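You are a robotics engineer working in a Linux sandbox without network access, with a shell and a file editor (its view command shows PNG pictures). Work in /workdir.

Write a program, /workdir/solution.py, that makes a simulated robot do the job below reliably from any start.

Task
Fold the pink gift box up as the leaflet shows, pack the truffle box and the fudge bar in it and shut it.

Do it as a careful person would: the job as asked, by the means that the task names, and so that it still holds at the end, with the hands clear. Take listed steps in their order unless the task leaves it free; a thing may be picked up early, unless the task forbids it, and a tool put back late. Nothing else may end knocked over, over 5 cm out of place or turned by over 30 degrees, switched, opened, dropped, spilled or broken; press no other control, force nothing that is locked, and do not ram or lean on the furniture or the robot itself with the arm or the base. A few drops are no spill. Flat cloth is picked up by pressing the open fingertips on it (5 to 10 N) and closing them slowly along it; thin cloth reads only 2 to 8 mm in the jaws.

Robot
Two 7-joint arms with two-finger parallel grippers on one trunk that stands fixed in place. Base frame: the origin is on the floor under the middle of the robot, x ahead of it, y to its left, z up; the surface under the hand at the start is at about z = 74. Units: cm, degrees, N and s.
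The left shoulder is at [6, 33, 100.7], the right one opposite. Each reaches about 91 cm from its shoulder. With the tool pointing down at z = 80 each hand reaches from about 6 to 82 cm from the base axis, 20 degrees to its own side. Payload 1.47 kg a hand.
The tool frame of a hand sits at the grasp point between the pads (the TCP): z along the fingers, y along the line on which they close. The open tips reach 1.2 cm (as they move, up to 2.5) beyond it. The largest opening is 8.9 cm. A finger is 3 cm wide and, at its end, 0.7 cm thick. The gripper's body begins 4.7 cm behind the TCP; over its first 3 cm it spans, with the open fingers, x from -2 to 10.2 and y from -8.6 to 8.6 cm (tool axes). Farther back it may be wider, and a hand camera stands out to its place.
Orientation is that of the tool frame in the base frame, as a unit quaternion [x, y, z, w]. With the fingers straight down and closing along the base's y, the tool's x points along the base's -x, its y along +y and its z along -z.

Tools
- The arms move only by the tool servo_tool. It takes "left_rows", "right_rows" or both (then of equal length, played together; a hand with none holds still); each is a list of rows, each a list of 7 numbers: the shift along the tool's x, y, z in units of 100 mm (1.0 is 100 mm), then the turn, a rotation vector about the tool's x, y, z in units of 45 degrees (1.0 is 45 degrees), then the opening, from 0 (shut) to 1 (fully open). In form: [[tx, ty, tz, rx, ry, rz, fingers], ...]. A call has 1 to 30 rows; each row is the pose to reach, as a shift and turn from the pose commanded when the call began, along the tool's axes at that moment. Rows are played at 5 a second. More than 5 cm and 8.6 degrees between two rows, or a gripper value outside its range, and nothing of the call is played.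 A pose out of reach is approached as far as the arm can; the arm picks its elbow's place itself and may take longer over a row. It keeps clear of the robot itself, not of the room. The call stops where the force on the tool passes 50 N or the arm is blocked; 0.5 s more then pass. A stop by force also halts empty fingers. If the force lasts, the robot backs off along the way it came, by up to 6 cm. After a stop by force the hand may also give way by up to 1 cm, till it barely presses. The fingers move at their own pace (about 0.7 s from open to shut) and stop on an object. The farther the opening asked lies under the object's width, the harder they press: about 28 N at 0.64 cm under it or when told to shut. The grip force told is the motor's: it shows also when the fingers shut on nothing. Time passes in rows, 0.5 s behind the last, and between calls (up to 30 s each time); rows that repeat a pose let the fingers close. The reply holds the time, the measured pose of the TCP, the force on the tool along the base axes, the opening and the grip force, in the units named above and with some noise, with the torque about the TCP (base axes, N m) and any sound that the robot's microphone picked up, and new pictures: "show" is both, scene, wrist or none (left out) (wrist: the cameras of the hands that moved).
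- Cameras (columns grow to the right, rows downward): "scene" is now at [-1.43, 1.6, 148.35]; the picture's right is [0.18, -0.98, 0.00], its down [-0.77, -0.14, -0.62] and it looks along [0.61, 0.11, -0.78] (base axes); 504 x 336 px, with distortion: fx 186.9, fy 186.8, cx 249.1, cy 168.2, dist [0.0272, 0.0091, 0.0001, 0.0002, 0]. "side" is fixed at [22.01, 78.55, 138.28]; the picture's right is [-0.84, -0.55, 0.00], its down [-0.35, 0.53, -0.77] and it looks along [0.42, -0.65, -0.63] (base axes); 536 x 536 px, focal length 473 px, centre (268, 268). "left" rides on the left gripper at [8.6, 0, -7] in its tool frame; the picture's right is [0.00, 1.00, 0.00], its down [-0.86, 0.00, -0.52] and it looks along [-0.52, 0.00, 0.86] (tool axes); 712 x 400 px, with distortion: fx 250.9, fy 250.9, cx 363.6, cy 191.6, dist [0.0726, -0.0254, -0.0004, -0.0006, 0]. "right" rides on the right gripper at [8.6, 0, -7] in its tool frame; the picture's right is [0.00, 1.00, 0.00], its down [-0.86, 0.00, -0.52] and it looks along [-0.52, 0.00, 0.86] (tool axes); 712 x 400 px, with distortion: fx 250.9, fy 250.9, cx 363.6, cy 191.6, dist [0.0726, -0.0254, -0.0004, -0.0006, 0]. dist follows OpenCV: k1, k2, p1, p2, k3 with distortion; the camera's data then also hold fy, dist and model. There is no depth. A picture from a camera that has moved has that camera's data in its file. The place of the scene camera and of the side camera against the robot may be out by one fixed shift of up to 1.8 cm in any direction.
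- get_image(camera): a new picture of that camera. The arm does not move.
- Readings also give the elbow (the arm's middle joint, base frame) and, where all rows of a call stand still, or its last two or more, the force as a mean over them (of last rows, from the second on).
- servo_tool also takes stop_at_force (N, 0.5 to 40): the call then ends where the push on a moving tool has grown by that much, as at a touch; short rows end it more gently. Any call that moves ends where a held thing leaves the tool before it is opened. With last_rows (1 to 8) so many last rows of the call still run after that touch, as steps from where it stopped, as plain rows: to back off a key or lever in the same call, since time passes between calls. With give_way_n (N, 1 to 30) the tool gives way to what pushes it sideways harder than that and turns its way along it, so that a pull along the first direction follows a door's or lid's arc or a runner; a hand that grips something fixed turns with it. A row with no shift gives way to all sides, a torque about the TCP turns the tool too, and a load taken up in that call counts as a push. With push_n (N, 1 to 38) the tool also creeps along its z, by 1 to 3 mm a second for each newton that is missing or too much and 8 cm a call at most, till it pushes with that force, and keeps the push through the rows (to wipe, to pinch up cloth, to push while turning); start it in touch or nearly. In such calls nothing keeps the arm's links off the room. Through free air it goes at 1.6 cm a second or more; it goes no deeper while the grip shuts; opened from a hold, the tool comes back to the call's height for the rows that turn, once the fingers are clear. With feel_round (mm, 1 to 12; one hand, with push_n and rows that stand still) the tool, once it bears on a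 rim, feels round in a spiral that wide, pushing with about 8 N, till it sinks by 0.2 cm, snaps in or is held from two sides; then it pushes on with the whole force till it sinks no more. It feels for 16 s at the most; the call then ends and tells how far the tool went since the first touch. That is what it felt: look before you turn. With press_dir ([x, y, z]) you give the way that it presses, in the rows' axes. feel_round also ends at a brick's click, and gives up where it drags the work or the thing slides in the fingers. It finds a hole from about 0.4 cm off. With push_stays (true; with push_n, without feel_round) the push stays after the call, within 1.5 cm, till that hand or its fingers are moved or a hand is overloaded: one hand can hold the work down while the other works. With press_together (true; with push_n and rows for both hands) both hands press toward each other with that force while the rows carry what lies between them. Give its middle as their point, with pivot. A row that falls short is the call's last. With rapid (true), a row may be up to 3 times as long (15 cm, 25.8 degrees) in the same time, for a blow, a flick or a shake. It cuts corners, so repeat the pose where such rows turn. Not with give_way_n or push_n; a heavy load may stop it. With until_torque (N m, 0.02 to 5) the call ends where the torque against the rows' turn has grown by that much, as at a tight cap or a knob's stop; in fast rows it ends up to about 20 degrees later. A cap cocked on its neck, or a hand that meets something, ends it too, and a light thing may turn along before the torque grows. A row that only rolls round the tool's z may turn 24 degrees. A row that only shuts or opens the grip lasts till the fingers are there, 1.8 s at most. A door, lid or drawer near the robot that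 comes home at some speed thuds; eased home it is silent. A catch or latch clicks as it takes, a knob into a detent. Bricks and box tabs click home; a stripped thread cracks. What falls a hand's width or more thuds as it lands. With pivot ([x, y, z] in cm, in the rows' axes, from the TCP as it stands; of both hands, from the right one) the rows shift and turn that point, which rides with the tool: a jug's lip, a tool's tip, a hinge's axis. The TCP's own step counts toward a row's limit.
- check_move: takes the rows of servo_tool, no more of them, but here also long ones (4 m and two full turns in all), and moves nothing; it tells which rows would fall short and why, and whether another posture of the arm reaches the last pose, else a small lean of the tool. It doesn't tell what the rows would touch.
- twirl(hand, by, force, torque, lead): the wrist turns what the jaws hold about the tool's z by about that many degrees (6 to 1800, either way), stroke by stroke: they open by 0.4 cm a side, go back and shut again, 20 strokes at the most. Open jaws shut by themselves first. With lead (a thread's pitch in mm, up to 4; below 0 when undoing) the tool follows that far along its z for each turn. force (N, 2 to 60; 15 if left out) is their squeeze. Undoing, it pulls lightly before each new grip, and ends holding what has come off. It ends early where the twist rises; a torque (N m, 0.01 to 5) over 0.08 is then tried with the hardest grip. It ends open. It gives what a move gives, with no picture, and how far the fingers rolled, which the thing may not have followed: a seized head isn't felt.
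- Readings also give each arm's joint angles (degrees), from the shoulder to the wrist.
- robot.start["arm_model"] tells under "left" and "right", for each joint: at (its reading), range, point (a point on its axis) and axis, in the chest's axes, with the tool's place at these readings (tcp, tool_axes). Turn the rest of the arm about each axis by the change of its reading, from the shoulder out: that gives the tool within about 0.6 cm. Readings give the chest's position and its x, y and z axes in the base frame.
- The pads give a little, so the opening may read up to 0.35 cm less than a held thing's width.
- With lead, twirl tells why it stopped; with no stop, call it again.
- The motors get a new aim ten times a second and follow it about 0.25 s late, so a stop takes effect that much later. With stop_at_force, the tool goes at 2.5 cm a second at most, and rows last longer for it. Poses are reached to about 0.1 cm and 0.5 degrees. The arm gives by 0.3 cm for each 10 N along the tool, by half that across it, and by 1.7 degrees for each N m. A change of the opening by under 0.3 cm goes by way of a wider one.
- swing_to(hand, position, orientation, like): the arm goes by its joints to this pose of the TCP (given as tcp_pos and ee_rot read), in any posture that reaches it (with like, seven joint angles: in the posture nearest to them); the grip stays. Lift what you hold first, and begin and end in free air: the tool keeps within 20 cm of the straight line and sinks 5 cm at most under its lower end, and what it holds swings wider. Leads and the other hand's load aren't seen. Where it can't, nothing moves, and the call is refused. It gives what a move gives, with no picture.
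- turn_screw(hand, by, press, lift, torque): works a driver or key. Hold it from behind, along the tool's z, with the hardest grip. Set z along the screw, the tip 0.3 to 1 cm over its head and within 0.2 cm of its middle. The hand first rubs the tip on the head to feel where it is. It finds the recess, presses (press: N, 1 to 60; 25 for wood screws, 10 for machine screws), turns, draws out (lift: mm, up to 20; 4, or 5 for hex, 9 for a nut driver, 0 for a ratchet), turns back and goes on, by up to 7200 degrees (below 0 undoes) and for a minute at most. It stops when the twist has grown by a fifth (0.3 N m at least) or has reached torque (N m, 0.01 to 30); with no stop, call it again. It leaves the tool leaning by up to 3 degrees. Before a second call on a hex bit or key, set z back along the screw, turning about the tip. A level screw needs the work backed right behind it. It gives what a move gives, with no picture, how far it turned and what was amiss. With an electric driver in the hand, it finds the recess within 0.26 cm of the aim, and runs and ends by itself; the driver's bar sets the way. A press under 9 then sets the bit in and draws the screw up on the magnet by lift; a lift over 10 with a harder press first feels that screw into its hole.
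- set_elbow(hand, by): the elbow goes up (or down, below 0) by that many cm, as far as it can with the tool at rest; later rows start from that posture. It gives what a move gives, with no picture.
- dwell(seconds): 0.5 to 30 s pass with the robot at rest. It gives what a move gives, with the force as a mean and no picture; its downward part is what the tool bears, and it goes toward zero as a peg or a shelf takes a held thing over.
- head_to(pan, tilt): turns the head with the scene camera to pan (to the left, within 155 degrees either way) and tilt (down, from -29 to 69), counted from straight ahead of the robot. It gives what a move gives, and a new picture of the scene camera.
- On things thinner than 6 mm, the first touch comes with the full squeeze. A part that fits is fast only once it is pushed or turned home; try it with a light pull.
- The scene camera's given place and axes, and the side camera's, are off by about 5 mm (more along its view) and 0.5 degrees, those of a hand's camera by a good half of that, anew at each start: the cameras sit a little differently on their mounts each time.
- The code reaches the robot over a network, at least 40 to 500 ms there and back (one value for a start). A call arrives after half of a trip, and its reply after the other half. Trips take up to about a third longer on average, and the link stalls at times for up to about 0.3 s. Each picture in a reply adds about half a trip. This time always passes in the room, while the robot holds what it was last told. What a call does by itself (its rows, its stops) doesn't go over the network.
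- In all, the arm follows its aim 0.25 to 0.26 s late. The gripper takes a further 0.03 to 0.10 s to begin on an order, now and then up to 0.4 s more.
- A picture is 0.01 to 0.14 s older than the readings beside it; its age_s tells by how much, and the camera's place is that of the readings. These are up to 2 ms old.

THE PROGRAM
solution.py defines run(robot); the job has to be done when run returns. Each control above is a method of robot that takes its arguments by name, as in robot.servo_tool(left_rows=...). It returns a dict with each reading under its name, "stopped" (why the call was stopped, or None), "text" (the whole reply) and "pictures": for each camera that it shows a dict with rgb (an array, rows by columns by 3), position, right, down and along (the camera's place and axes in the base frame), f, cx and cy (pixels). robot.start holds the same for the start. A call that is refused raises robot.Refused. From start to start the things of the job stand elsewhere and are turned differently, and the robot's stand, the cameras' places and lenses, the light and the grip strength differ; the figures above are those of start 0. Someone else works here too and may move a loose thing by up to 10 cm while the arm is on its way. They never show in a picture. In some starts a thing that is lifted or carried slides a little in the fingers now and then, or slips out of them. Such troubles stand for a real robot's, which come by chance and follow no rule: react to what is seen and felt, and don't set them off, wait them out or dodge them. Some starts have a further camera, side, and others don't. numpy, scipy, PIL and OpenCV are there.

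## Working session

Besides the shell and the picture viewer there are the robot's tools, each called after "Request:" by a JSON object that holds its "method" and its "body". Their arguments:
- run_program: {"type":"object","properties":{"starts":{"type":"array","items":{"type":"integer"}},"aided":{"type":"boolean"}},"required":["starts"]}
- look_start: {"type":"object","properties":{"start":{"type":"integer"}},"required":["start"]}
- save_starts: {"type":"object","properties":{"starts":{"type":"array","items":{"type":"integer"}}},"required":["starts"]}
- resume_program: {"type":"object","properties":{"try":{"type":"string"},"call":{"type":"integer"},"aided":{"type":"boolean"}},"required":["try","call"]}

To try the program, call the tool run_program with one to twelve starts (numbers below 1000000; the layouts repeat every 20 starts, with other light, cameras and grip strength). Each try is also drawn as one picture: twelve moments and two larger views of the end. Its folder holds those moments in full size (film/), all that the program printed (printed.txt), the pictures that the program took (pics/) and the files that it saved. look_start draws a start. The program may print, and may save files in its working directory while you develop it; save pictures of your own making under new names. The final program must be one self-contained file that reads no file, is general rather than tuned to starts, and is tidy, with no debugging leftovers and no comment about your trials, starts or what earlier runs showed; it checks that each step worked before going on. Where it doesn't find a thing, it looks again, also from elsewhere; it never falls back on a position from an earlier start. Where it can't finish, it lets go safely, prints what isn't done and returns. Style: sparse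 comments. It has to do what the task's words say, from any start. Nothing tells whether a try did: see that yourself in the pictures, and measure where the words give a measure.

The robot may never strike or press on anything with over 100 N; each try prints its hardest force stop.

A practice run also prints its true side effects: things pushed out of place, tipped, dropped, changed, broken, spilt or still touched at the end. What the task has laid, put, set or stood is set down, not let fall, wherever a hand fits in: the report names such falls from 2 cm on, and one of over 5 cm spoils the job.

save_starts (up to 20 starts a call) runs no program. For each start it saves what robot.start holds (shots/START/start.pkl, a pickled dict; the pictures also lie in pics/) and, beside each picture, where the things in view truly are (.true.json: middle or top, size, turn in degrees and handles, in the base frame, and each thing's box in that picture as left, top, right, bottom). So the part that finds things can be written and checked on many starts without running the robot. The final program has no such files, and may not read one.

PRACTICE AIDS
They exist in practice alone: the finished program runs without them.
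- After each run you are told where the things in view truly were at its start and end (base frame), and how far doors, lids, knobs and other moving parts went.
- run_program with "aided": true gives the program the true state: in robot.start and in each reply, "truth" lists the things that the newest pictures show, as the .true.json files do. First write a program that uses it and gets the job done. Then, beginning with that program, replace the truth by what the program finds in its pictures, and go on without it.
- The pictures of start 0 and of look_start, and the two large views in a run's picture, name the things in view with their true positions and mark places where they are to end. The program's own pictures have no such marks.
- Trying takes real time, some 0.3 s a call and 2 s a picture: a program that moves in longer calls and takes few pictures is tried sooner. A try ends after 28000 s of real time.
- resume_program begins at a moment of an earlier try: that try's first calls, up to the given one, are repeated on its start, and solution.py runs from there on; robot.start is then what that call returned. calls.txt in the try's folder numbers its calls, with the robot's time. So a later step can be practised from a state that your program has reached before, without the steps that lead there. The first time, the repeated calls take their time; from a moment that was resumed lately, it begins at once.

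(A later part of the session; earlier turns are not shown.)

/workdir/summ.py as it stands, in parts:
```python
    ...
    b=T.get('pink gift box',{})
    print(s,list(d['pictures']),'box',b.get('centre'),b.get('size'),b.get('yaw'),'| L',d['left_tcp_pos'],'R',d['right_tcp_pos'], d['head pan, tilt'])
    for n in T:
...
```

View /workdir/pics/all_scene.png

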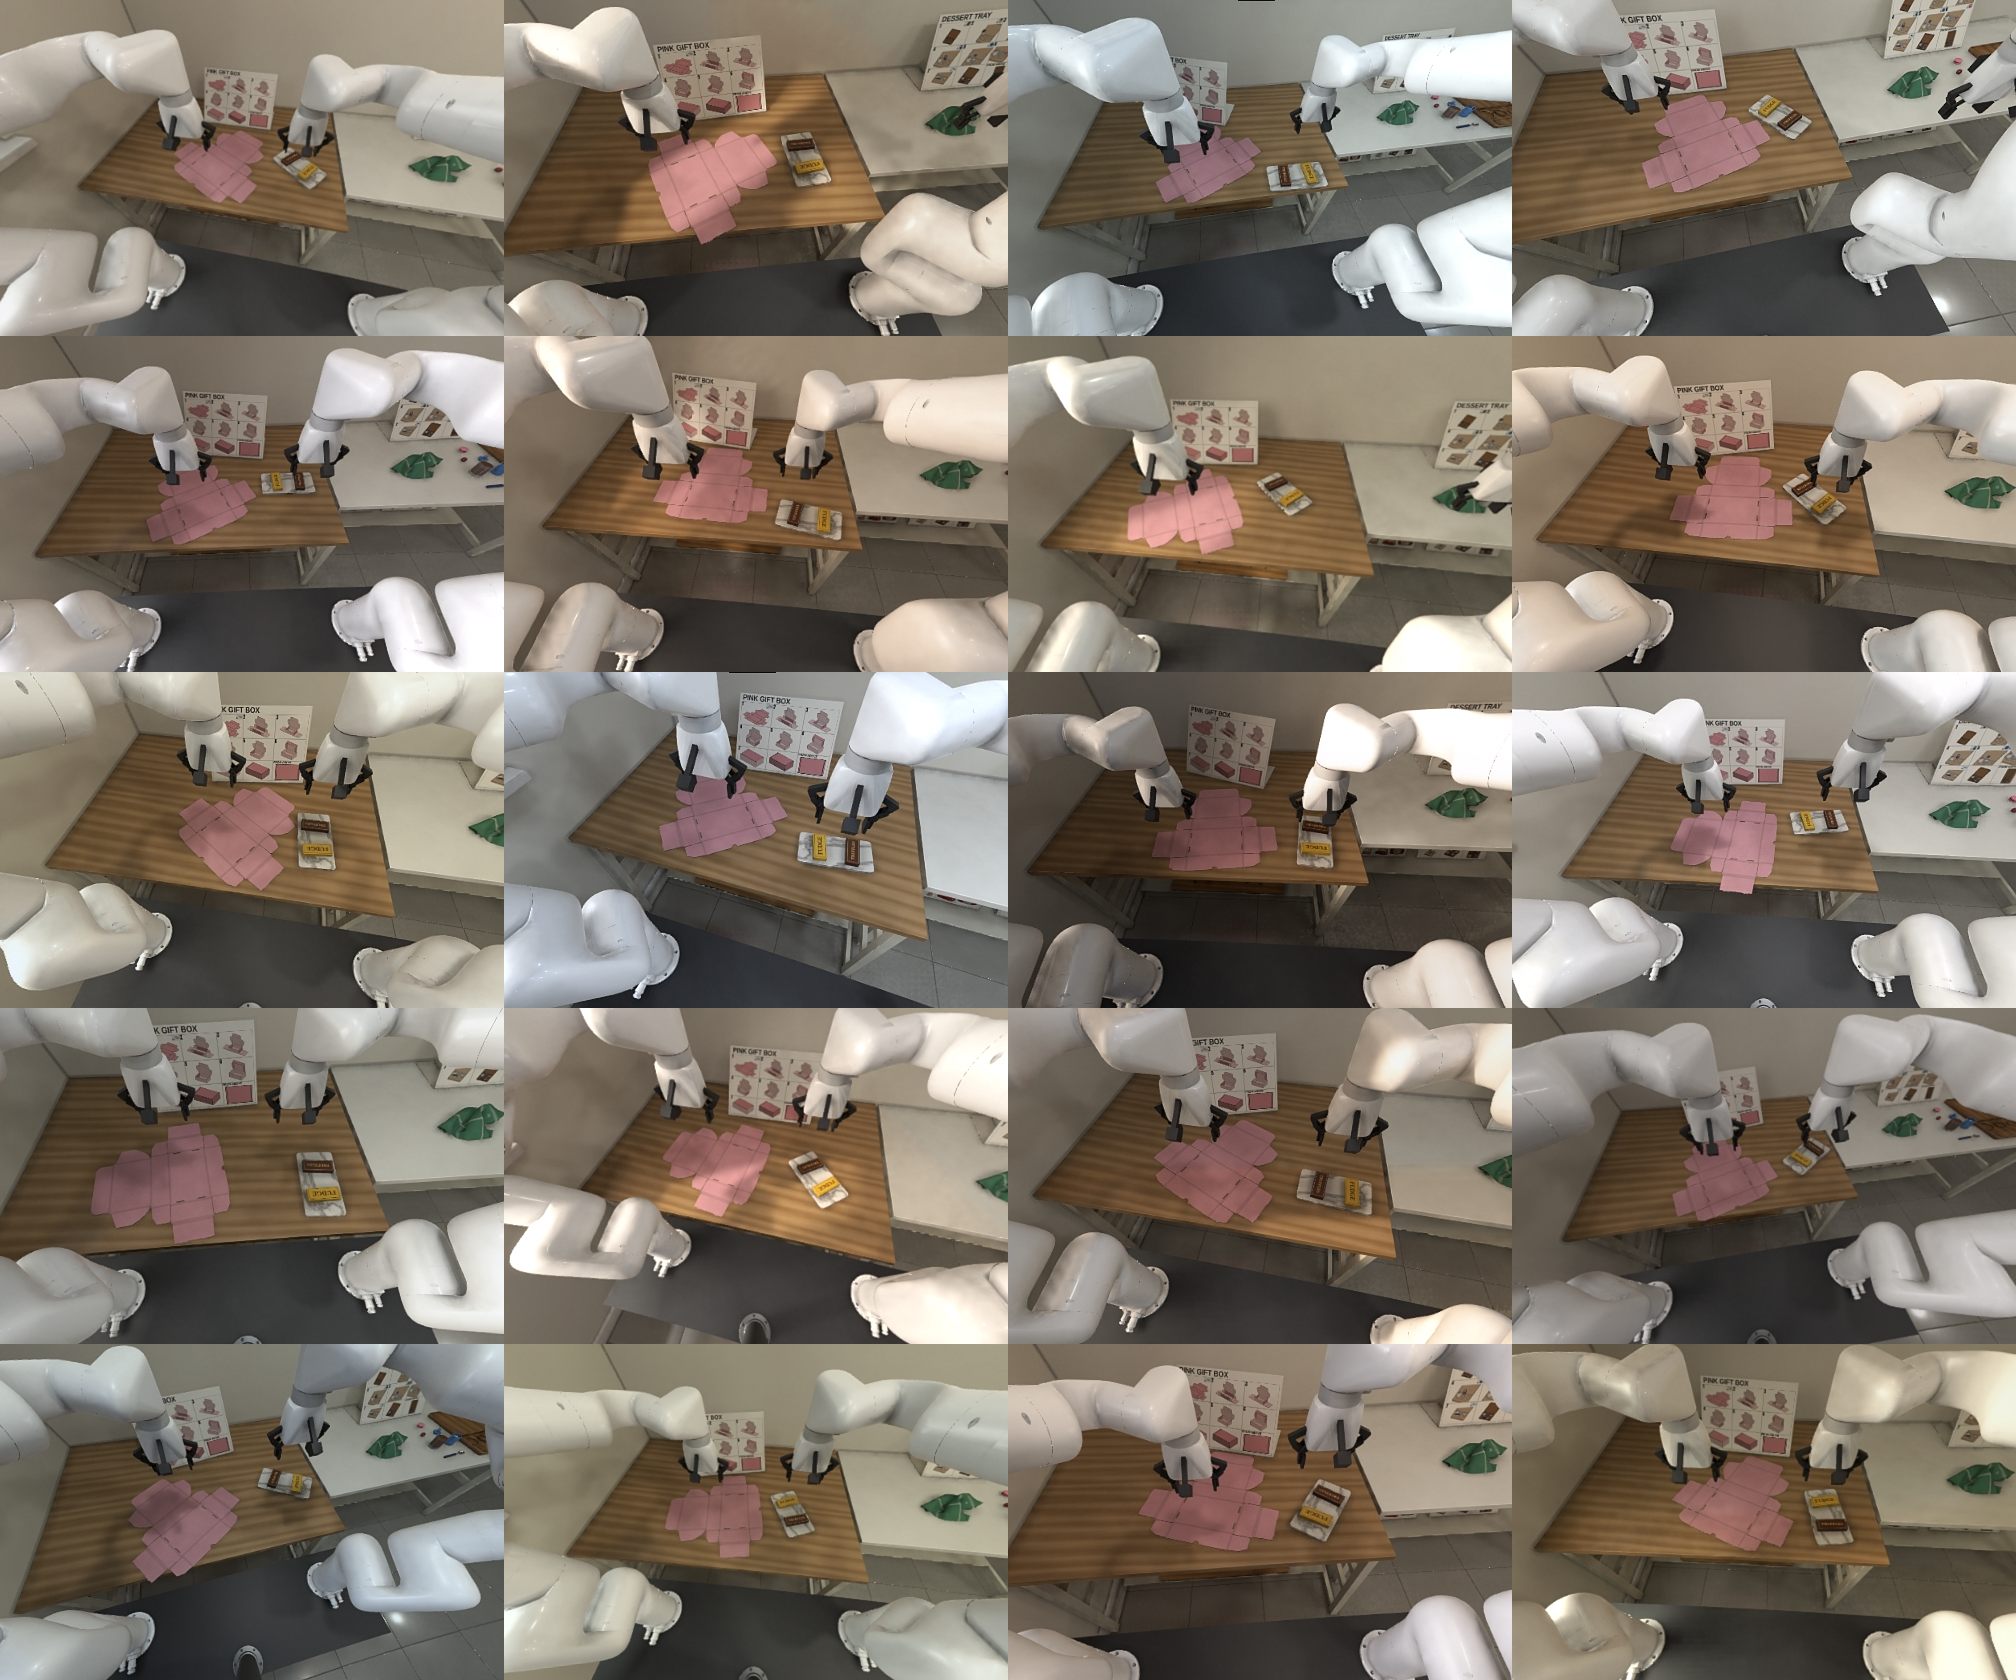

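```bash
cd /workdir; cat > geom.py <<'E'
import json,pickle,numpy as np,glob
from collections import defaultdict
A=defaultdict(lambda: defaultdict(list))
for s in range(20):
    T={}
    for f in glob.glob(f'shots/{s}/pics/*.true.json'):
        for t in json.load(open(f))['things']: T[t['name']]=t
    b=T['pink gift box']; c=np.array(b['centre']); a=np.radians(b['yaw'])
    R=np.array([[np.cos(a),-np.sin(a),0],[np.sin(a),np.cos(a),0],[0,0,1]])
    for n,t in T.items():
        if n.startswith('pink gift box '):
            for k in ['centre','pivot','top']:
                if k in t: A[n][k].append(R.T@(np.array(t[k])-c))
            if 'handles' in t:
                for i,h in enumerate(t['handles']): A[n]['h%d'%i].append(R.T@(np.array(h)-c))
            if 'axis' in t: A[n]['axis'].append(R.T@np.array(t['axis']))
            if 'shut_open' in t: A[n]['so'].append(t['shut_open']); A[n]['now'].append([t['now']])
for n in A:
    print(n[14:], len(A[n].get('centre',[])), {k:np.round(np.mean(v,0),2).tolist() for k,v in A[n].items()})
E
python3 geom.py
python3 - <<'E'
import cv2,numpy as np
ims=[]
W=np.zeros((536*4,536*5,3),np.uint8)
for s in range(20):
    W[(s//5)*536:(s//5+1)*536,(s%5)*536:(s%5+1)*536]=cv2.imread(f'/workdir/shots/{s}/pics/000_side.png')
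cv2.imwrite('/workdir/pics/all_side.png',cv2.resize(W,None,fx=.75,fy=.75,interpolation=cv2.INTER_AREA))
E
```

```text
inside 0 {'top': [-0.0, 0.38, 0.2]}
right front ear 16 {'centre': [13.48, -9.66, 0.0], 'pivot': [10.49, -9.89, 0.0], 'h0': [15.93, -9.28, 0.0], 'axis': [0.0, -1.0, 0.0], 'so': [90.0, 0.0], 'now': [0.0]}
right inner wall 13 {'centre': [20.91, -0.02, 0.0], 'pivot': [17.79, -0.01, 0.0], 'h0': [23.24, -0.04, 0.0], 'axis': [0.0, -1.0, 0.0], 'so': [90.0, 0.0], 'now': [0.0]}
front wall 20 {'centre': [-0.01, -9.8, 0.0], 'pivot': [-0.01, -6.66, 0.0], 'axis': [-1.0, -0.0, 0.0], 'so': [90.0, 0.0], 'now': [0.0]}
right outer wall 17 {'centre': [13.98, -0.03, 0.0], 'pivot': [10.83, -0.01, 0.0], 'axis': [-0.0, -1.0, 0.0], 'so': [90.0, 0.0], 'now': [0.0]}
right wall top 14 {'centre': [17.46, -0.01, 0.0], 'pivot': [17.13, -0.01, 0.0], 'axis': [0.0, -1.0, 0.0], 'so': [90.0, 0.0], 'now': [0.0]}
right back ear 14 {'centre': [13.49, 9.67, 0.0], 'pivot': [10.5, 9.87, 0.0], 'h0': [15.95, 9.27, 0.0], 'axis': [0.0, -1.0, 0.0], 'so': [90.0, 0.0], 'now': [0.0]}
right lid wing 8 {'centre': [12.05, 19.61, 0.0], 'pivot': [9.68, 19.26, 0.0], 'h0': [14.27, 21.05, 0.0], 'axis': [0.0, -1.0, 0.0], 'so': [90.0, 0.0], 'now': [0.0]}
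left front ear 19 {'centre': [-13.48, -9.69, 0.0], 'pivot': [-10.49, -9.88, 0.0], 'h0': [-15.94, -9.27, 0.0], 'axis': [-0.0, 1.0, 0.0], 'so': [90.0, 0.0], 'now': [0.0]}
back wall 18 {'centre': [0.01, 9.81, 0.0], 'pivot': [-0.02, 6.63, 0.0], 'axis': [1.0, -0.0, 0.0], 'so': [90.0, 0.0], 'now': [0.0]}
left outer wall 20 {'centre': [-14.0, -0.01, 0.0], 'pivot': [-10.84, -0.02, 0.0], 'axis': [-0.0, 1.0, 0.0], 'so': [90.0, 0.0], 'now': [0.0]}
left back ear 15 {'centre': [-13.48, 9.68, 0.0], 'pivot': [-10.5, 9.88, 0.0], 'h0': [-15.94, 9.29, 0.0], 'axis': [0.0, 1.0, 0.0], 'so': [90.0, 0.0], 'now': [0.0]}
lid 8 {'centre': [0.0, 19.45, 0.0], 'pivot': [0.0, 12.96, 0.0], 'axis': [1.0, -0.0, 0.0], 'so': [90.0, 0.0], 'now': [0.0]}
left wall top 17 {'centre': [-17.49, -0.0, 0.0], 'pivot': [-17.13, -0.01, 0.0], 'axis': [-0.0, 1.0, 0.0], 'so': [90.0, 0.0], 'now': [0.0]}
left inner wall 12 {'centre': [-20.91, -0.01, 0.0], 'pivot': [-17.81, -0.01, 0.0], 'h0': [-23.25, -0.0, 0.0], 'axis': [0.0, 1.0, 0.0], 'so': [90.0, 0.0], 'now': [0.0]}
left lid wing 5 {'centre': [-12.03, 19.59, 0.0], 'pivot': [-9.7, 19.26, 0.0], 'h0': [-14.29, 21.03, 0.0], 'axis': [0.0, 1.0, 0.0], 'so': [90.0, 0.0], 'now': [0.0]}
tuck flap 2 {'centre': [0.07, 28.72, 0.0], 'pivot': [0.02, 25.88, 0.0], 'h0': [0.07, 30.72, 0.0], 'axis': [1.0, -0.0, 0.0], 'so': [90.0, 0.0], 'now': [0.0]}
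```

View /workdir/pics/all_side.png

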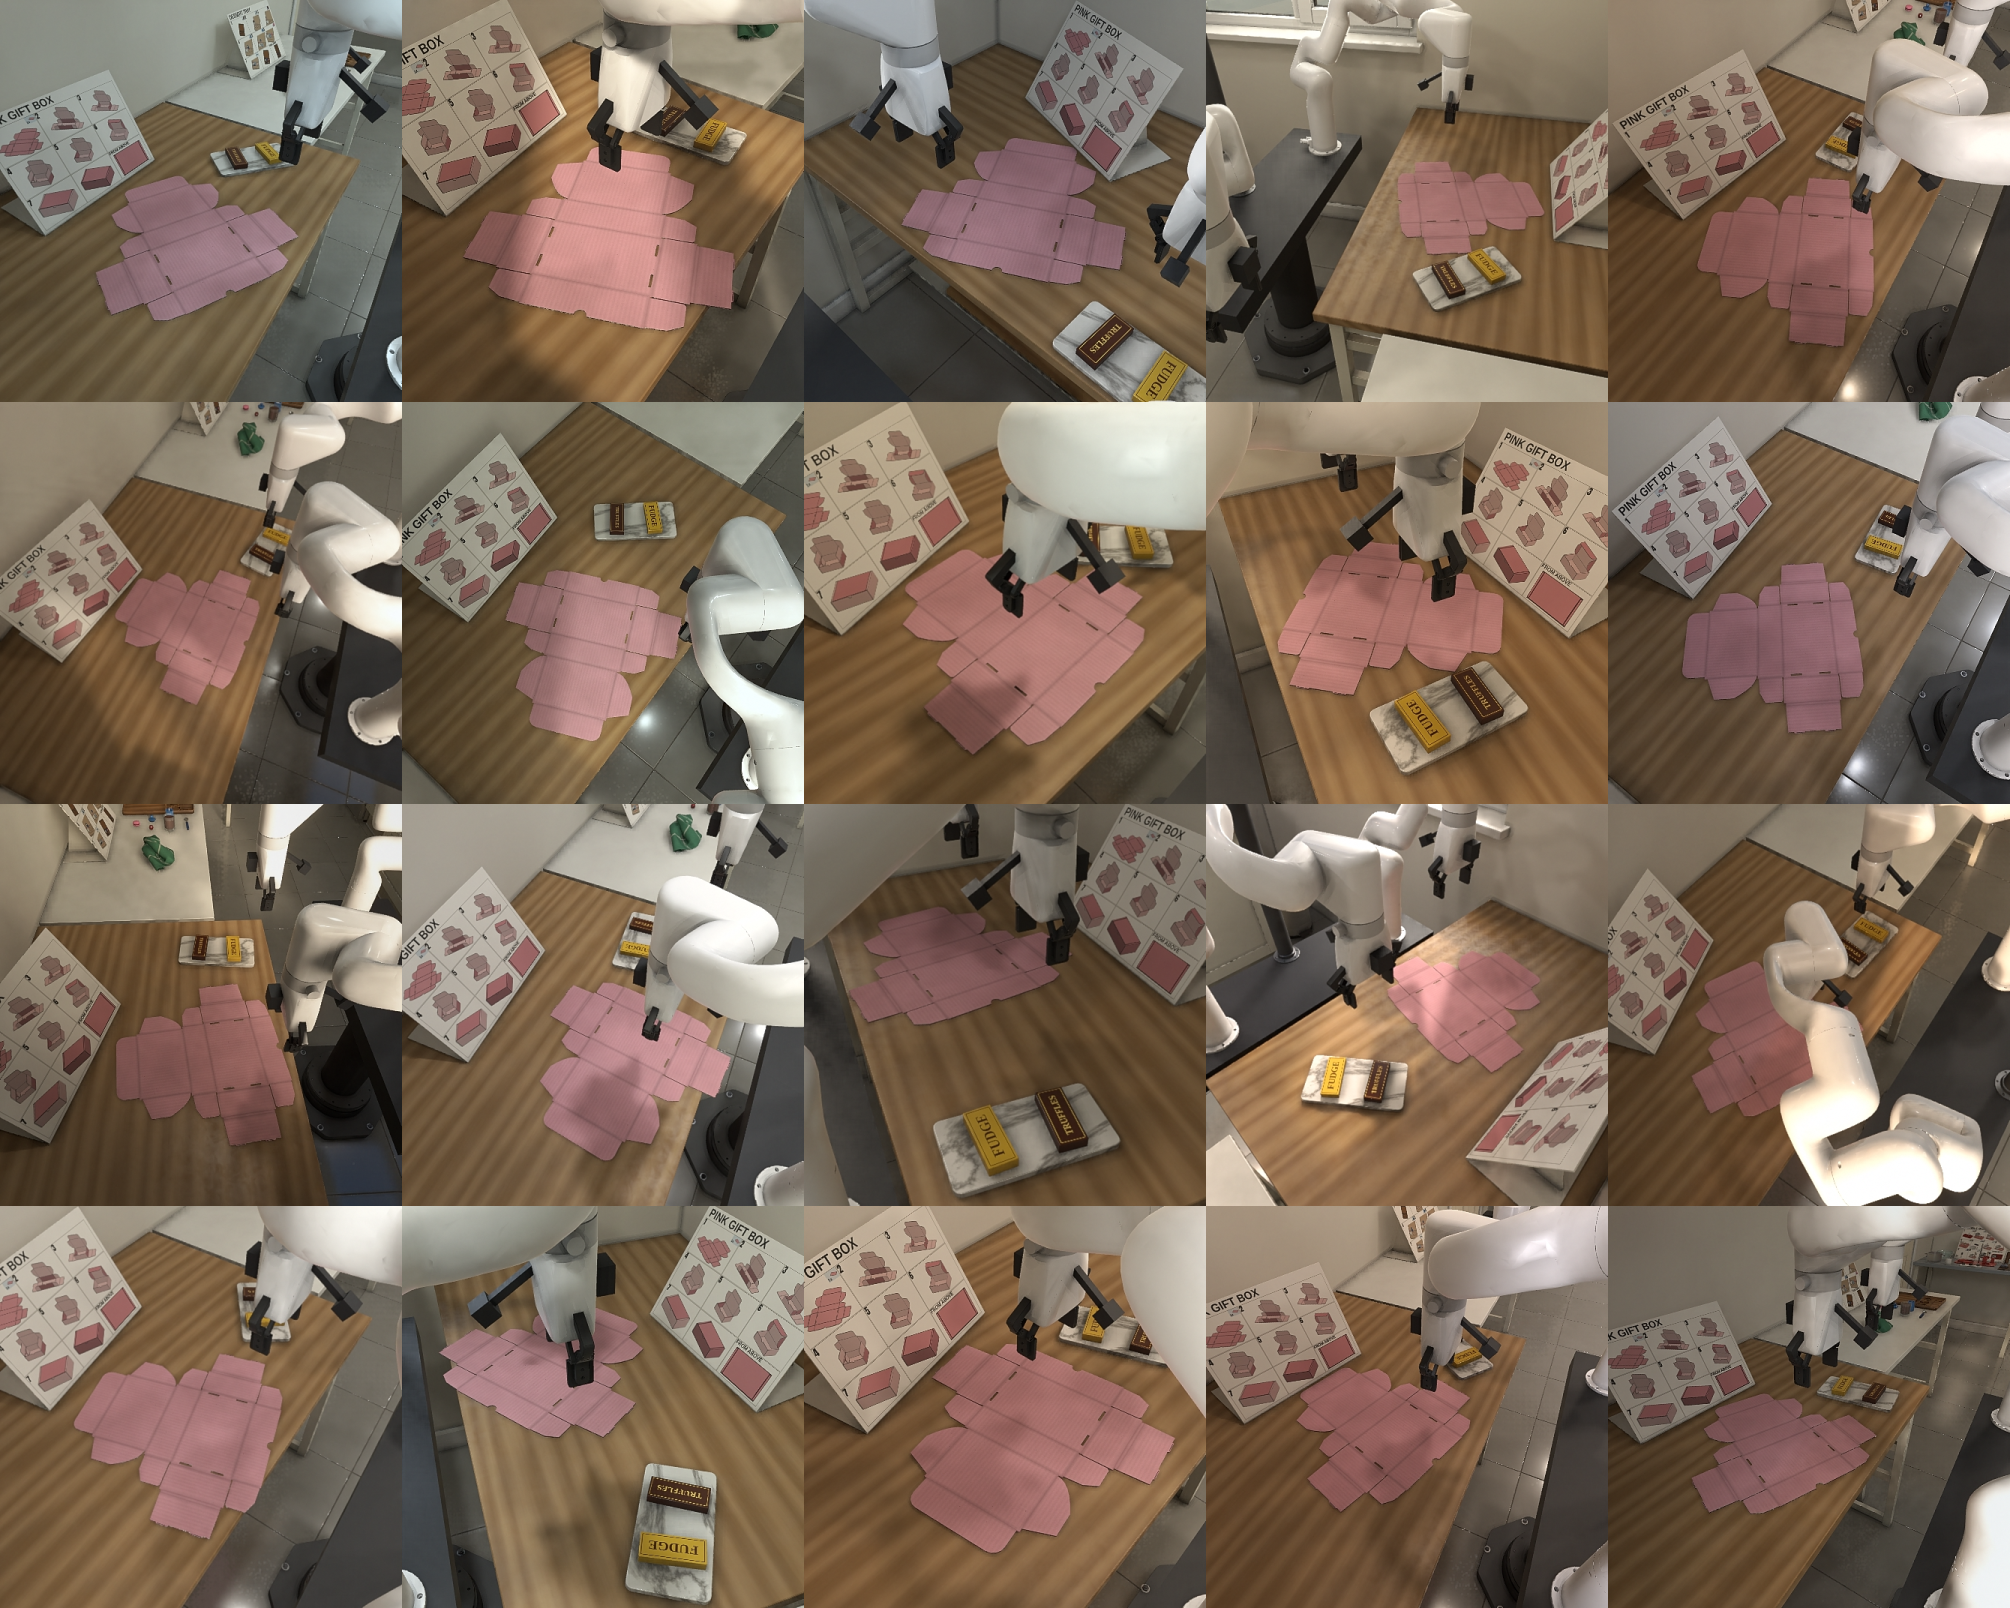

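```bash
mkdir -p /workdir/dev && cd /workdir/dev && cat > base.py <<'E'
import time
import numpy as np
import cv2
from scipy.spatial.transform import Rotation as Rot

HANDS = ("left", "right")
MAX_OPEN = 8.9
UP = np.array([0.0, 0.0, 1.0])


def unit(v):
    v = np.asarray(v, float)
    return v / np.linalg.norm(v)


def rot(axis, deg):
    return Rot.from_rotvec(unit(axis) * np.radians(deg)).as_matrix()


def frame(z, x=None, y=None):
    z = unit(z)
    if x is not None:
        x = unit(np.asarray(x, float) - z * np.dot(x, z))
        return np.column_stack([x, np.cross(z, x), z])
    y = unit(np.asarray(y, float) - z * np.dot(y, z))
    return np.column_stack([np.cross(y, z), y, z])


def angle_between(Ra, Rb):
    return np.degrees(np.linalg.norm(Rot.from_matrix(Ra.T @ Rb).as_rotvec()))


class Camera:
    def __init__(self, pic):
        self.rgb = pic.get("rgb")
        self.pos = np.array(pic["position"], float)
        self.R = np.column_stack([pic["right"], pic["down"], pic["along"]]).astype(float)
        self.K = np.array([[pic["f"], 0, pic["cx"]], [0, pic.get("fy", pic["f"]), pic["cy"]], [0, 0, 1.0]])
        self.dist = np.array(pic.get("dist", np.zeros(5)), float)

    def project(self, pts):
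        q = (np.asarray(pts, float) - self.pos) @ self.R
        depth = q[..., 2]
        x, y = q[..., 0] / np.maximum(depth, 1e-3), q[..., 1] / np.maximum(depth, 1e-3)
        r2 = np.minimum(x * x + y * y, 3.2)
        k1, k2, p1, p2, k3 = self.dist
        g = 1 + r2 * (k1 + r2 * (k2 + r2 * k3))
        xd = x * g + 2 * p1 * x * y + p2 * (r2 + 2 * x * x)
        yd = y * g + p1 * (r2 + 2 * y * y) + 2 * p2 * x * y
        uv = np.stack([self.K[0, 0] * xd + self.K[0, 2], self.K[1, 1] * yd + self.K[1, 2]], -1)
        return np.where(depth[..., None] > 1.0, uv, -1e4)

    def rays(self, uv):
        uv = np.asarray(uv, float).reshape(-1, 1, 2)
        n = cv2.undistortPoints(uv, self.K, self.dist).reshape(-1, 2)
        return np.column_stack([n, np.ones(len(n))]) @ self.R.T

    def on_plane(self, uv, z):
        d = self.rays(uv)
        return self.pos + d * ((z - self.pos[2]) / d[:, 2])[:, None]
E
cat > tools.py <<'E'
import json,pickle,glob,os,sys
sys.path.insert(0,'/workdir/dev')
from base import *
def load_cam(png):
    d=json.load(open(png[:-4]+'.json')); d['rgb']=cv2.imread(png)[:,:,::-1].copy(); return Camera(d)
def truth(s):
    T={}
    for f in glob.glob(f'/workdir/shots/{s}/pics/*.true.json'):
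        for t in json.load(open(f))['things']: T[t['name']]=t
    return T
def start(s): return pickle.load(open(f'/workdir/shots/{s}/start.pkl','rb'))
def save(name,rgb,scale=1):
    if scale!=1: rgb=cv2.resize(rgb,None,fx=scale,fy=scale,interpolation=cv2.INTER_CUBIC if scale>1 else cv2.INTER_AREA)
    cv2.imwrite('/workdir/pics/'+name,rgb[:,:,::-1])
def ortho(cam,o,ex,ey,w,h,res):
    u,v=np.meshgrid(np.arange(0,w,res),np.arange(0,h,res))
    P=np.array(o)+u[...,None]*np.array(ex)+v[...,None]*np.array(ey)
    uv=cam.project(P).astype(np.float32)
    return cv2.remap(cam.rgb,uv[...,0],uv[...,1],cv2.INTER_CUBIC)
def montage(ims,cols):
    h=max(i.shape[0] for i in ims); w=max(i.shape[1] for i in ims)
    rows=(len(ims)+cols-1)//cols
    W=np.zeros((h*rows,w*cols,3),np.uint8)
    for k,i in enumerate(ims): W[(k//cols)*h:(k//cols)*h+i.shape[0],(k%cols)*w:(k%cols)*w+i.shape[1]]=i
    return W
E
python3 - <<'E'
from tools import *
c=load_cam('/workdir/shots/0/pics/000_left.png')
print(c.on_plane([[278,312],[443,314],[30,67],[600,67]],74))
ims=[]
for s in range(20):
    d=start(s); c=Camera(d['pictures']['scene'])
    im=ortho(c,[125,90,74],[0,-1,0],[-1,0,0],160,115,0.4).copy()
    for x in range(20,121,20): cv2.line(im,(0,int((125-x)/.4)),(8,int((125-x)/.4)),(255,255,0),1)
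    for y in range(-60,81,20): cv2.line(im,(int((90-y)/.4),im.shape[0]),(int((90-y)/.4),im.shape[0]-(16 if y==0 else 8)),(255,255,0),1)
    cv2.putText(im,str(s),(10,20),0,.7,(255,255,255),2)
    ims.append(im)
save('ortho_all.png',montage(ims,5))
E
```

```text
[[ 90.01070061   5.22307204  74.        ]
 [ 90.79475097  48.39475702  74.        ]
 [ 32.78051346 -19.67063573  74.        ]
 [ 32.6768796   60.94768948  74.        ]]
```

View /workdir/pics/ortho_all.png

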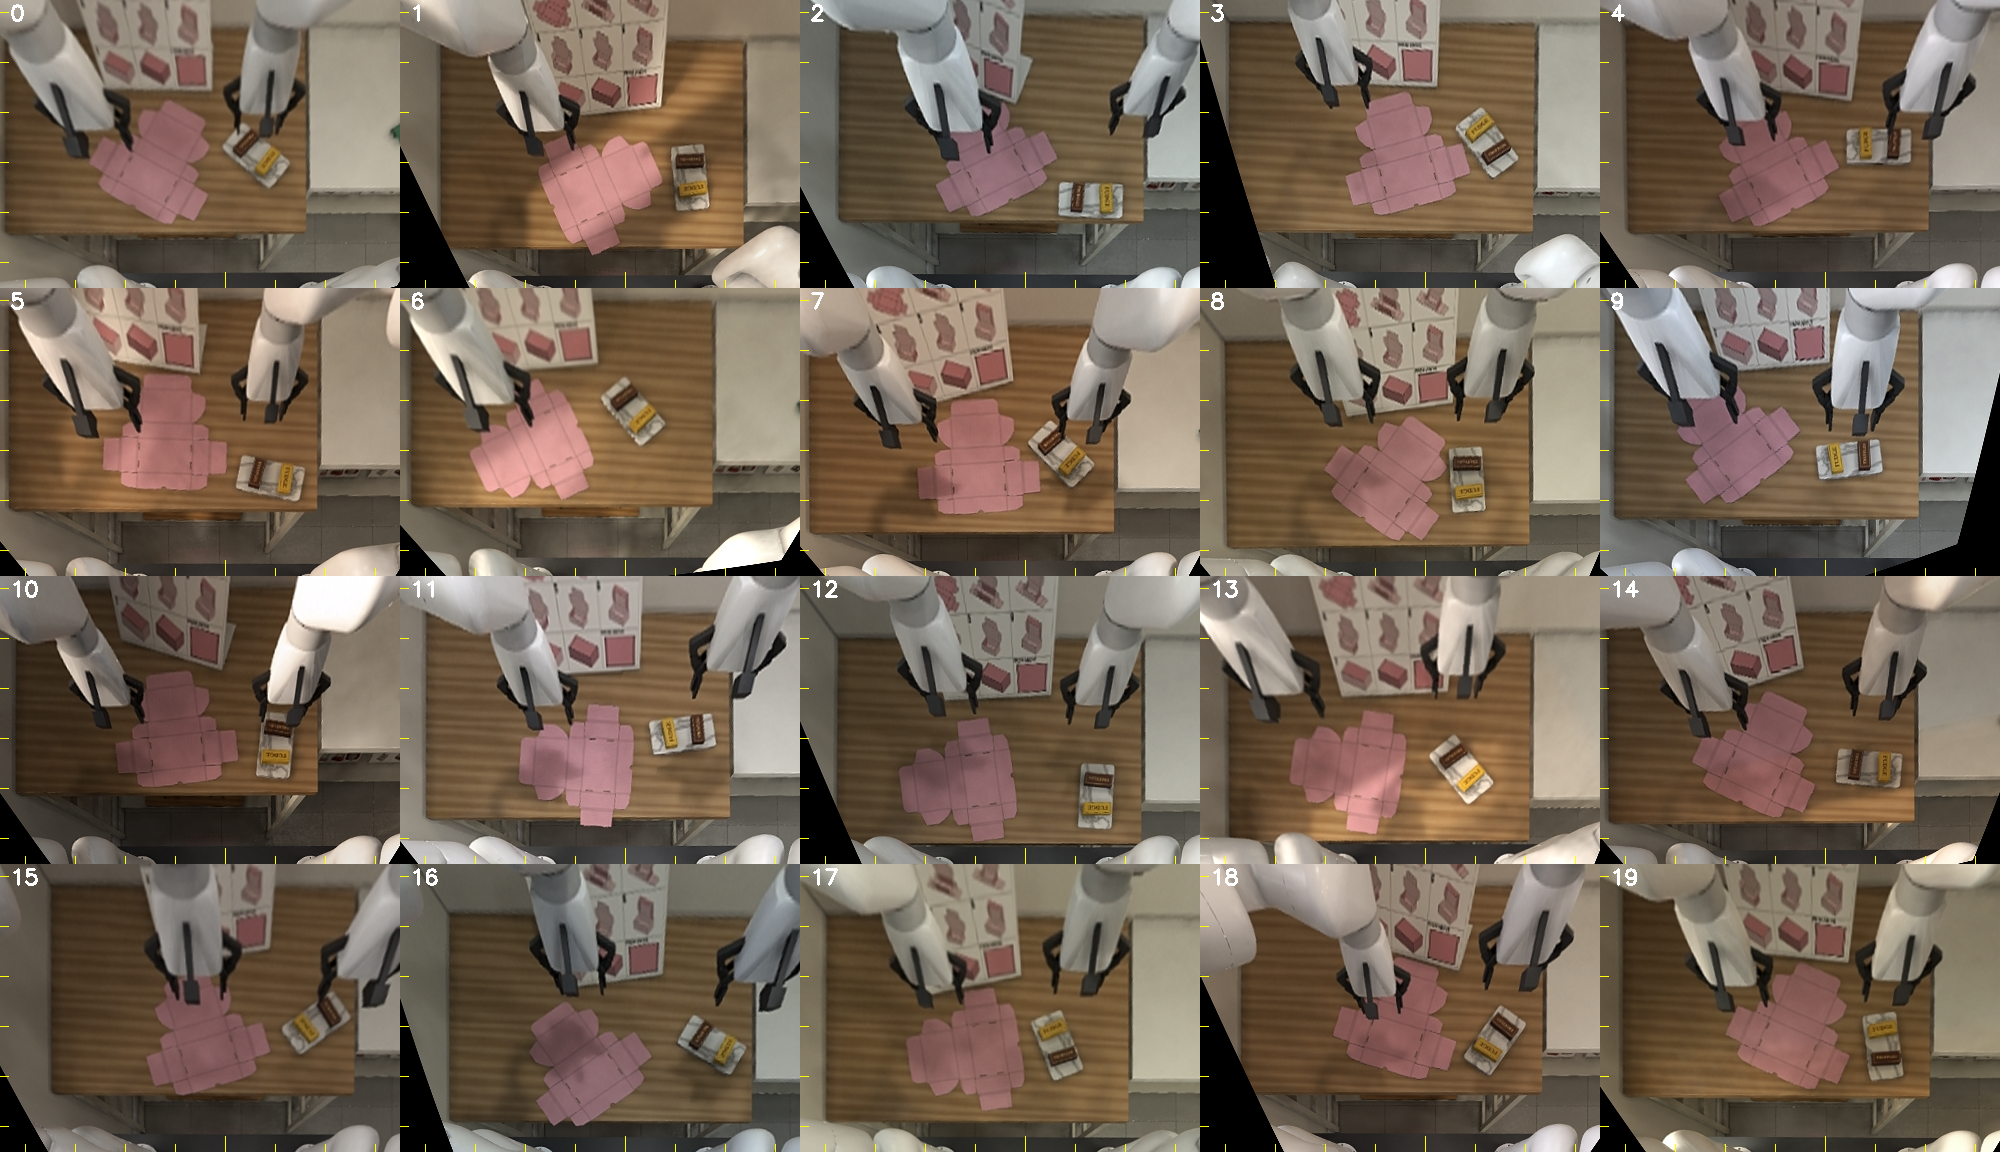

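```bash
cd /workdir/dev && cat > motion.py <<'E'


class Stop(Exception):
    pass


class Pose:
    def __init__(self, p, R, w):
        self.p, self.R, self.w = np.array(p, float), np.array(R, float), float(w)

    def but(self, p=None, R=None, w=None):
        return Pose(self.p if p is None else p, self.R if R is None else R, self.w if w is None else w)

    def moved(self, d):
        return self.but(p=self.p + np.asarray(d, float))

    def towards(self, other, s):
        turn = Rot.from_matrix(self.R.T @ other.R).as_rotvec()
        return Pose(self.p + s * (other.p - self.p), self.R @ Rot.from_rotvec(s * turn).as_matrix(),
                    self.w + s * (other.w - self.w))


class Arms:
    def __init__(self, robot):
        self.robot = robot
        self.last = robot.start
        self.aim = {}
        for h in HANDS:
            self.aim[h] = self.pose(h)

    def pose(self, h):
        r = self.last
        return Pose(r[h + "_tcp_pos"], Rot.from_quat(r[h + "_ee_rot"]).as_matrix(), r[h + "_gripper_width"])

    def force(self, h):
        return np.array(self.last[h + "_wrist_force"], float)

    def joints(self, h):
        return np.array(self.last[h + "_joint angles"], float)

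    def resync(self, h):
        self.aim[h] = self.pose(h).but(w=self.aim[h].w)

    def rows(self, h, poses):
        a = self.aim[h]
        return [[*map(float, a.R.T @ (q.p - a.p) / 10),
                 *map(float, np.degrees(Rot.from_matrix(a.R.T @ q.R).as_rotvec()) / 45),
                 float(np.clip(q.w / MAX_OPEN, 0, 1))] for q in poses]

    def densify(self, paths, cm, deg):
        n = max(len(v) for v in paths.values())
        paths = {h: list(v) + [v[-1]] * (n - len(v)) for h, v in paths.items()}
        out = {h: [] for h in paths}
        prev = {h: self.aim[h] for h in paths}
        for i in range(n):
            steps = max(max(np.linalg.norm(v[i].p - prev[h].p) / cm, angle_between(prev[h].R, v[i].R) / deg)
                        for h, v in paths.items())
            steps = max(1, int(np.ceil(steps - 1e-6)))
            for h, v in paths.items():
                out[h] += [prev[h].towards(v[i], (k + 1) / steps) for k in range(steps)]
                prev[h] = v[i]
        return out

    def go(self, paths, cm=4.5, deg=8.0, **options):
        paths = {h: [v] if isinstance(v, Pose) else v for h, v in paths.items()}
        dense = self.densify(paths, cm, deg)
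        n = len(next(iter(dense.values())))
        i = 0
        while i < n:
            j = min(n, i + 30)
            while j > i + 1 and any(angle_between(self.aim[h].R, q.R) > 150 for h, v in dense.items() for q in v[i:j]):
                j -= 1
            args = {h + "_rows": self.rows(h, v[i:j]) for h, v in dense.items()}
            self.last = self.robot.servo_tool(**args, **options)
            for h, v in dense.items():
                self.aim[h] = v[j - 1]
            self.trace(dense, i, j)
            if self.last["stopped"]:
                for h in dense:
                    self.resync(h)
                return False
            i = j
        return True

    def trace(self, dense, i, j):
        pass

    def look(self, name):
        r = self.robot.get_image(camera=name)
        self.last_pic = r
        return Camera(r["pictures"][name])
E
cat > build.sh <<'E'
#!/bin/bash
cd /workdir/dev; cat "$@" > ../solution.py; python3 -c "import ast;ast.parse(open('/workdir/solution.py').read())"
E
chmod +x build.sh
cat > e1.py <<'E'


def run(robot):
    A = Arms(robot)
    print(robot.start.keys())
    R = frame([0.5, 0, -0.87], x=[-1, 0, 0])
    A.go({"left": Pose([68, 21, 106], R, 8.9)})
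    print(A.last["text"])
    print({k: v for k, v in A.last.items() if k not in ("text", "pictures")})
    c = A.look("left")
    print(A.last_pic["text"], A.last_pic.keys())
    for y, dz in ((32, 0), (10, 0)):
        A.go({"left": Pose([80, y, 104], R, 8.9)})
        A.look("left")
    for y, dz in ((10, 0), (32, 0)):
        A.go({"left": Pose([75, y, 95], R, 8.9)})
        A.look("left")
    R = frame([-0.52, 0, -0.86], x=[-1, 0, 0])
    A.go({"left": Pose([45, 24, 100], frame([0, 0, -1], x=[-1, 0, 0]), 8.9)})
    A.go({"left": Pose([42, 24, 100], R, 8.9)})
    print(A.last["text"])
    A.look("left")
    for x, y in ((47, 15), (33, 15), (33, 35), (47, 35)):
        A.go({"left": Pose([x, y, 86], R, 8.9)})
        A.look("left")
    A.go({"left": Pose([45, 24, 100], frame([0, 0, -1], x=[-1, 0, 0]), 0)})
    A.look("left"); A.look("side")
    print(A.last["text"])
E
./build.sh base.py motion.py e1.py
```

```text
(no output)
```

Request:
{"method": "run_program", "body": {"starts": [12], "aided": true}}

```text
start 12: the program ran to its end; ended at 32 s after 24 calls; force stops 0; side effects: none; picture: runs/002_start12/film.png
truly, at the start (base frame, cm): pink gift box middle [43.0, 17.3, 74.1], turned 8.0 degrees; truffle box middle [41.6, -28.4, 76.1], turned 84.0 degrees; pink gift box inside top [42.9, 17.7, 74.3], turned 8.0 degrees; fudge bar middle [30.6, -27.8, 76.1], turned 90.0 degrees; marble slab middle [36.1, -28.1, 74.6], turned 87.0 degrees; pink gift box front wall middle [44.3, 7.6, 74.1], turned to 0.0 degrees (shut 90.0, open 0.0); pink gift box back wall middle [41.6, 27.1, 74.1], turned to -0.0 degrees (shut 90.0, open 0.0); pink gift box right outer wall middle [56.8, 19.2, 74.1], turned to 0.0 degrees (shut 90.0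, open 0.0); pink gift box left outer wall middle [29.1, 15.4, 74.1], turned to 0.0 degrees (shut 90.0, open 0.0); pink gift box right front ear middle [57.6, 9.6, 74.1], turned to -0.0 degrees (shut 90.0, open 0.0); pink gift box left front ear middle [30.9, 5.9, 74.1], turned to -0.0 degrees (shut 90.0, open 0.0); pink gift box right back ear middle [55.0, 28.8, 74.1], turned to 0.0 degrees (shut 90.0, open 0.0); pink gift box left back ear middle [28.3, 25.1, 74.1], turned to 0.0 degrees (shut 90.0, open 0.0); pink gift box right wall top middle [60.3, 19.7, 74.1], turned to 0.0 degrees (shut 90.0, open 0.0); pink gift box left wall top middle [25.6, 14.9, 74.1], turned to 0.0 degrees (shut 90.0, open 0.0); pink gift box lid middle [40.3, 36.6, 74.1], turned to 0.0 degrees (shut 90.0, open 0.0)
truly, at the end (base frame, cm): pink gift box middle [43.0, 17.3, 74.1], turned 8.0 degrees; truffle box middle [41.6, -28.4, 76.1], turned 84.0 degrees; pink gift box inside top [42.9, 17.7, 74.3], turned 8.0 degrees; fudge bar middle [30.6, -27.8, 76.1], turned 90.0 degrees; pink gift box back wall middle [41.6, 27.1, 74.1], turned to -0.0 degrees (shut 90.0, open 0.0); pink gift box right back ear middle [55.0, 28.8, 74.1], turned to 0.0 degrees (shut 90.0, open 0.0); marble slab middle [36.1, -28.1, 74.6], turned 87.0 degrees; pink gift box right outer wall middle [56.8, 19.2, 74.1], turned to 0.0 degrees (shut 90.0, open 0.0); pink gift box lid middle [40.3, 36.6, 74.1], turned to 0.0 degrees (shut 90.0, open 0.0); pink gift box right wall top middle [60.3, 19.7, 74.1], turned to 0.0 degrees (shut 90.0, open 0.0); pink gift box front wall middle [44.3, 7.6, 74.1], turned to 0.0 degrees (shut 90.0, open 0.0); pink gift box right lid wing middle [52.2, 38.4, 74.1], turned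 to 0.0 degrees (shut 90.0, open 0.0); pink gift box left back ear middle [28.3, 25.1, 74.1], turned to 0.0 degrees (shut 90.0, open 0.0); pink gift box left outer wall middle [29.1, 15.4, 74.1], turned to 0.0 degrees (shut 90.0, open 0.0); pink gift box right front ear middle [57.6, 9.6, 74.1], turned to -0.0 degrees (shut 90.0, open 0.0); pink gift box right inner wall middle [63.7, 20.2, 74.1], turned to 0.0 degrees (shut 90.0, open 0.0)
truly, parts that move: pink gift box front wall turns from 90 (shut) to 0 (open) degrees: 0 at the start, 0 to 0 on the way, 0 at the end; pink gift box back wall turns from 90 (shut) to 0 (open) degrees: -0 at the start, -0 to -0 on the way, -0 at the end; pink gift box right outer wall turns from 90 (shut) to 0 (open) degrees: 0 at the start, 0 to 0 on the way, 0 at the end; pink gift box left outer wall turns from 90 (shut) to 0 (open) degrees: 0 at the start, 0 to 0 on the way, 0 at the end; pink gift box right front ear turns from 90 (shut) to 0 (open) degrees: -0 at the start, -0 to -0 on the way, -0 at the end; pink gift box left front ear turns from 90 (shut) to 0 (open) degrees: -0 at the start, -0 to -0 on the way, -0 at the end; pink gift box right back ear turns from 90 (shut) to 0 (open) degrees: 0 at the start, 0 to 0 on the way, 0 at the end; pink gift box left back ear turns from 90 (shut) to 0 (open) degrees: 0 at the start, 0 to 0 on the way, 0 at the end
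_open': [90.0, 0.0]}, {'name': 'pink gift box left front ear', 'centre': [30.9, 5.9, 74.1], 'handles': [[28.4, 6.0, 74.1]], 'moves': 'turns', 'axis': [-0.14, 0.99, 0.0], 'pivot': [33.9, 6.1, 74.1], 'now': -0.0, 'shut_open': [90.0, 0.0]}, {'name': 'pink gift box right lid wing', 'centre': [52.2, 38.4, 74.1], 'handles': [[54.2, 40.1, 74.1]], 'moves': 'turns', 'axis': [0.14, -0.99, 0.0], 'pivot': [49.9, 37.8, 74.1], 'now': 0.0, 'shut_open': [90.0, 0.0]}, {'name': 'pink gift box back wall', 'centre': [41.6, 27.1, 74.1], 'moves': 'turns', 'axis': [0.99, 0.14, 0.0], 'pivot': [42.1, 23.9, 74.1], 'now': -0.0, 'shut_open': [90.0, 0.0]}, {'name': 'pink gift box left outer wall', 'centre': [29.1, 15.4, 74.1], 'moves': 'turns', 'axis': [-0.14, 0.99, 0.0], 'pivot': [32.2, 15.8, 74.1], 'now': 0.0, 'shut_open': [90.0, 0.0]}]}
taken dict_keys(['stopped', 'text', 'taken', 'truth', 'pictures'])
t: 18.3
left_tcp_pos: [42.08, 23.98, 99.94]
left_ee_rot: [-0.002, 0.963, 0.0, -0.269]
left_wrist_force: [-0.1, 0.3, -0.6]
left_moment: [0.0, -0.02, 0.0]
left_gripper_width: 8.89
left_finger_force: 0.2
left_joint angles: [-4.8, 6.3, 15.9, 103.9, 4.4, 100.7, -168.7]
left_elbow: [14.39, 32.21, 129.23]
right_tcp_pos: [43.17, -16.7, 100.04]
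right_ee_rot: [0.0, 1.0, 0.0, 0.0]
right_wrist_force: [-0.8, -0.2, -0.6]
right_moment: [0.0, -0.01, -0.02]
right_gripper_width: 8.9
right_finger_force: 0.1
right_joint angles: [82.8, -23.0, -51.6, 124.8, -18.9, 71.0, -140.2]
right_elbow: [8.88, -41.7, 129.02]
left joints allow a turn about the tool's z of: [0.0, -340.0]
chest position: [-0.0, 0.0, 100.71]
chest axes: [[1.0, 0.0, 0.0001], [0.0, 1.0, 0.0], [-0.0001, 0.0, 1.0]]
head pan, tilt: [-4.4, 59.3]
t: 31.0
left_tcp_pos: [44.85, 23.83, 99.94]
left_ee_rot: [0.0, 1.0, 0.002, 0.001]
left_wrist_force: [-0.4, 0.4, -0.2]
left_moment: [-0.03, -0.01, -0.01]
left_gripper_width: 0.0
left_finger_force: 22.5
left_joint angles: [79.6, -29.4, -55.9, 125.8, -25.4, 73.4, -144.8]
left_elbow: [7.82, 45.46, 127.81]
right_tcp_pos: [43.18, -16.69, 100.03]
right_ee_rot: [0.0, 1.0, 0.0, 0.0]
right_wrist_force: [0.1, 0.6, -0.7]
right_moment: [-0.01, 0.03, 0.02]
right_gripper_width: 8.9
right_finger_force: 0.1
right_joint angles: [82.8, -23.0, -51.6, 124.8, -18.9, 71.0, -140.2]
right_elbow: [8.88, -41.7, 129.02]
left joints allow a turn about the tool's z of: [60.0, -340.0]
chest position: [0.02, 0.01, 100.71]
chest axes: [[1.0, 0.0001, -0.0002], [-0.0001, 1.0, -0.0001], [0.0002, 0.0001, 1.0]]
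head pan, tilt: [-4.4, 59.3]
```

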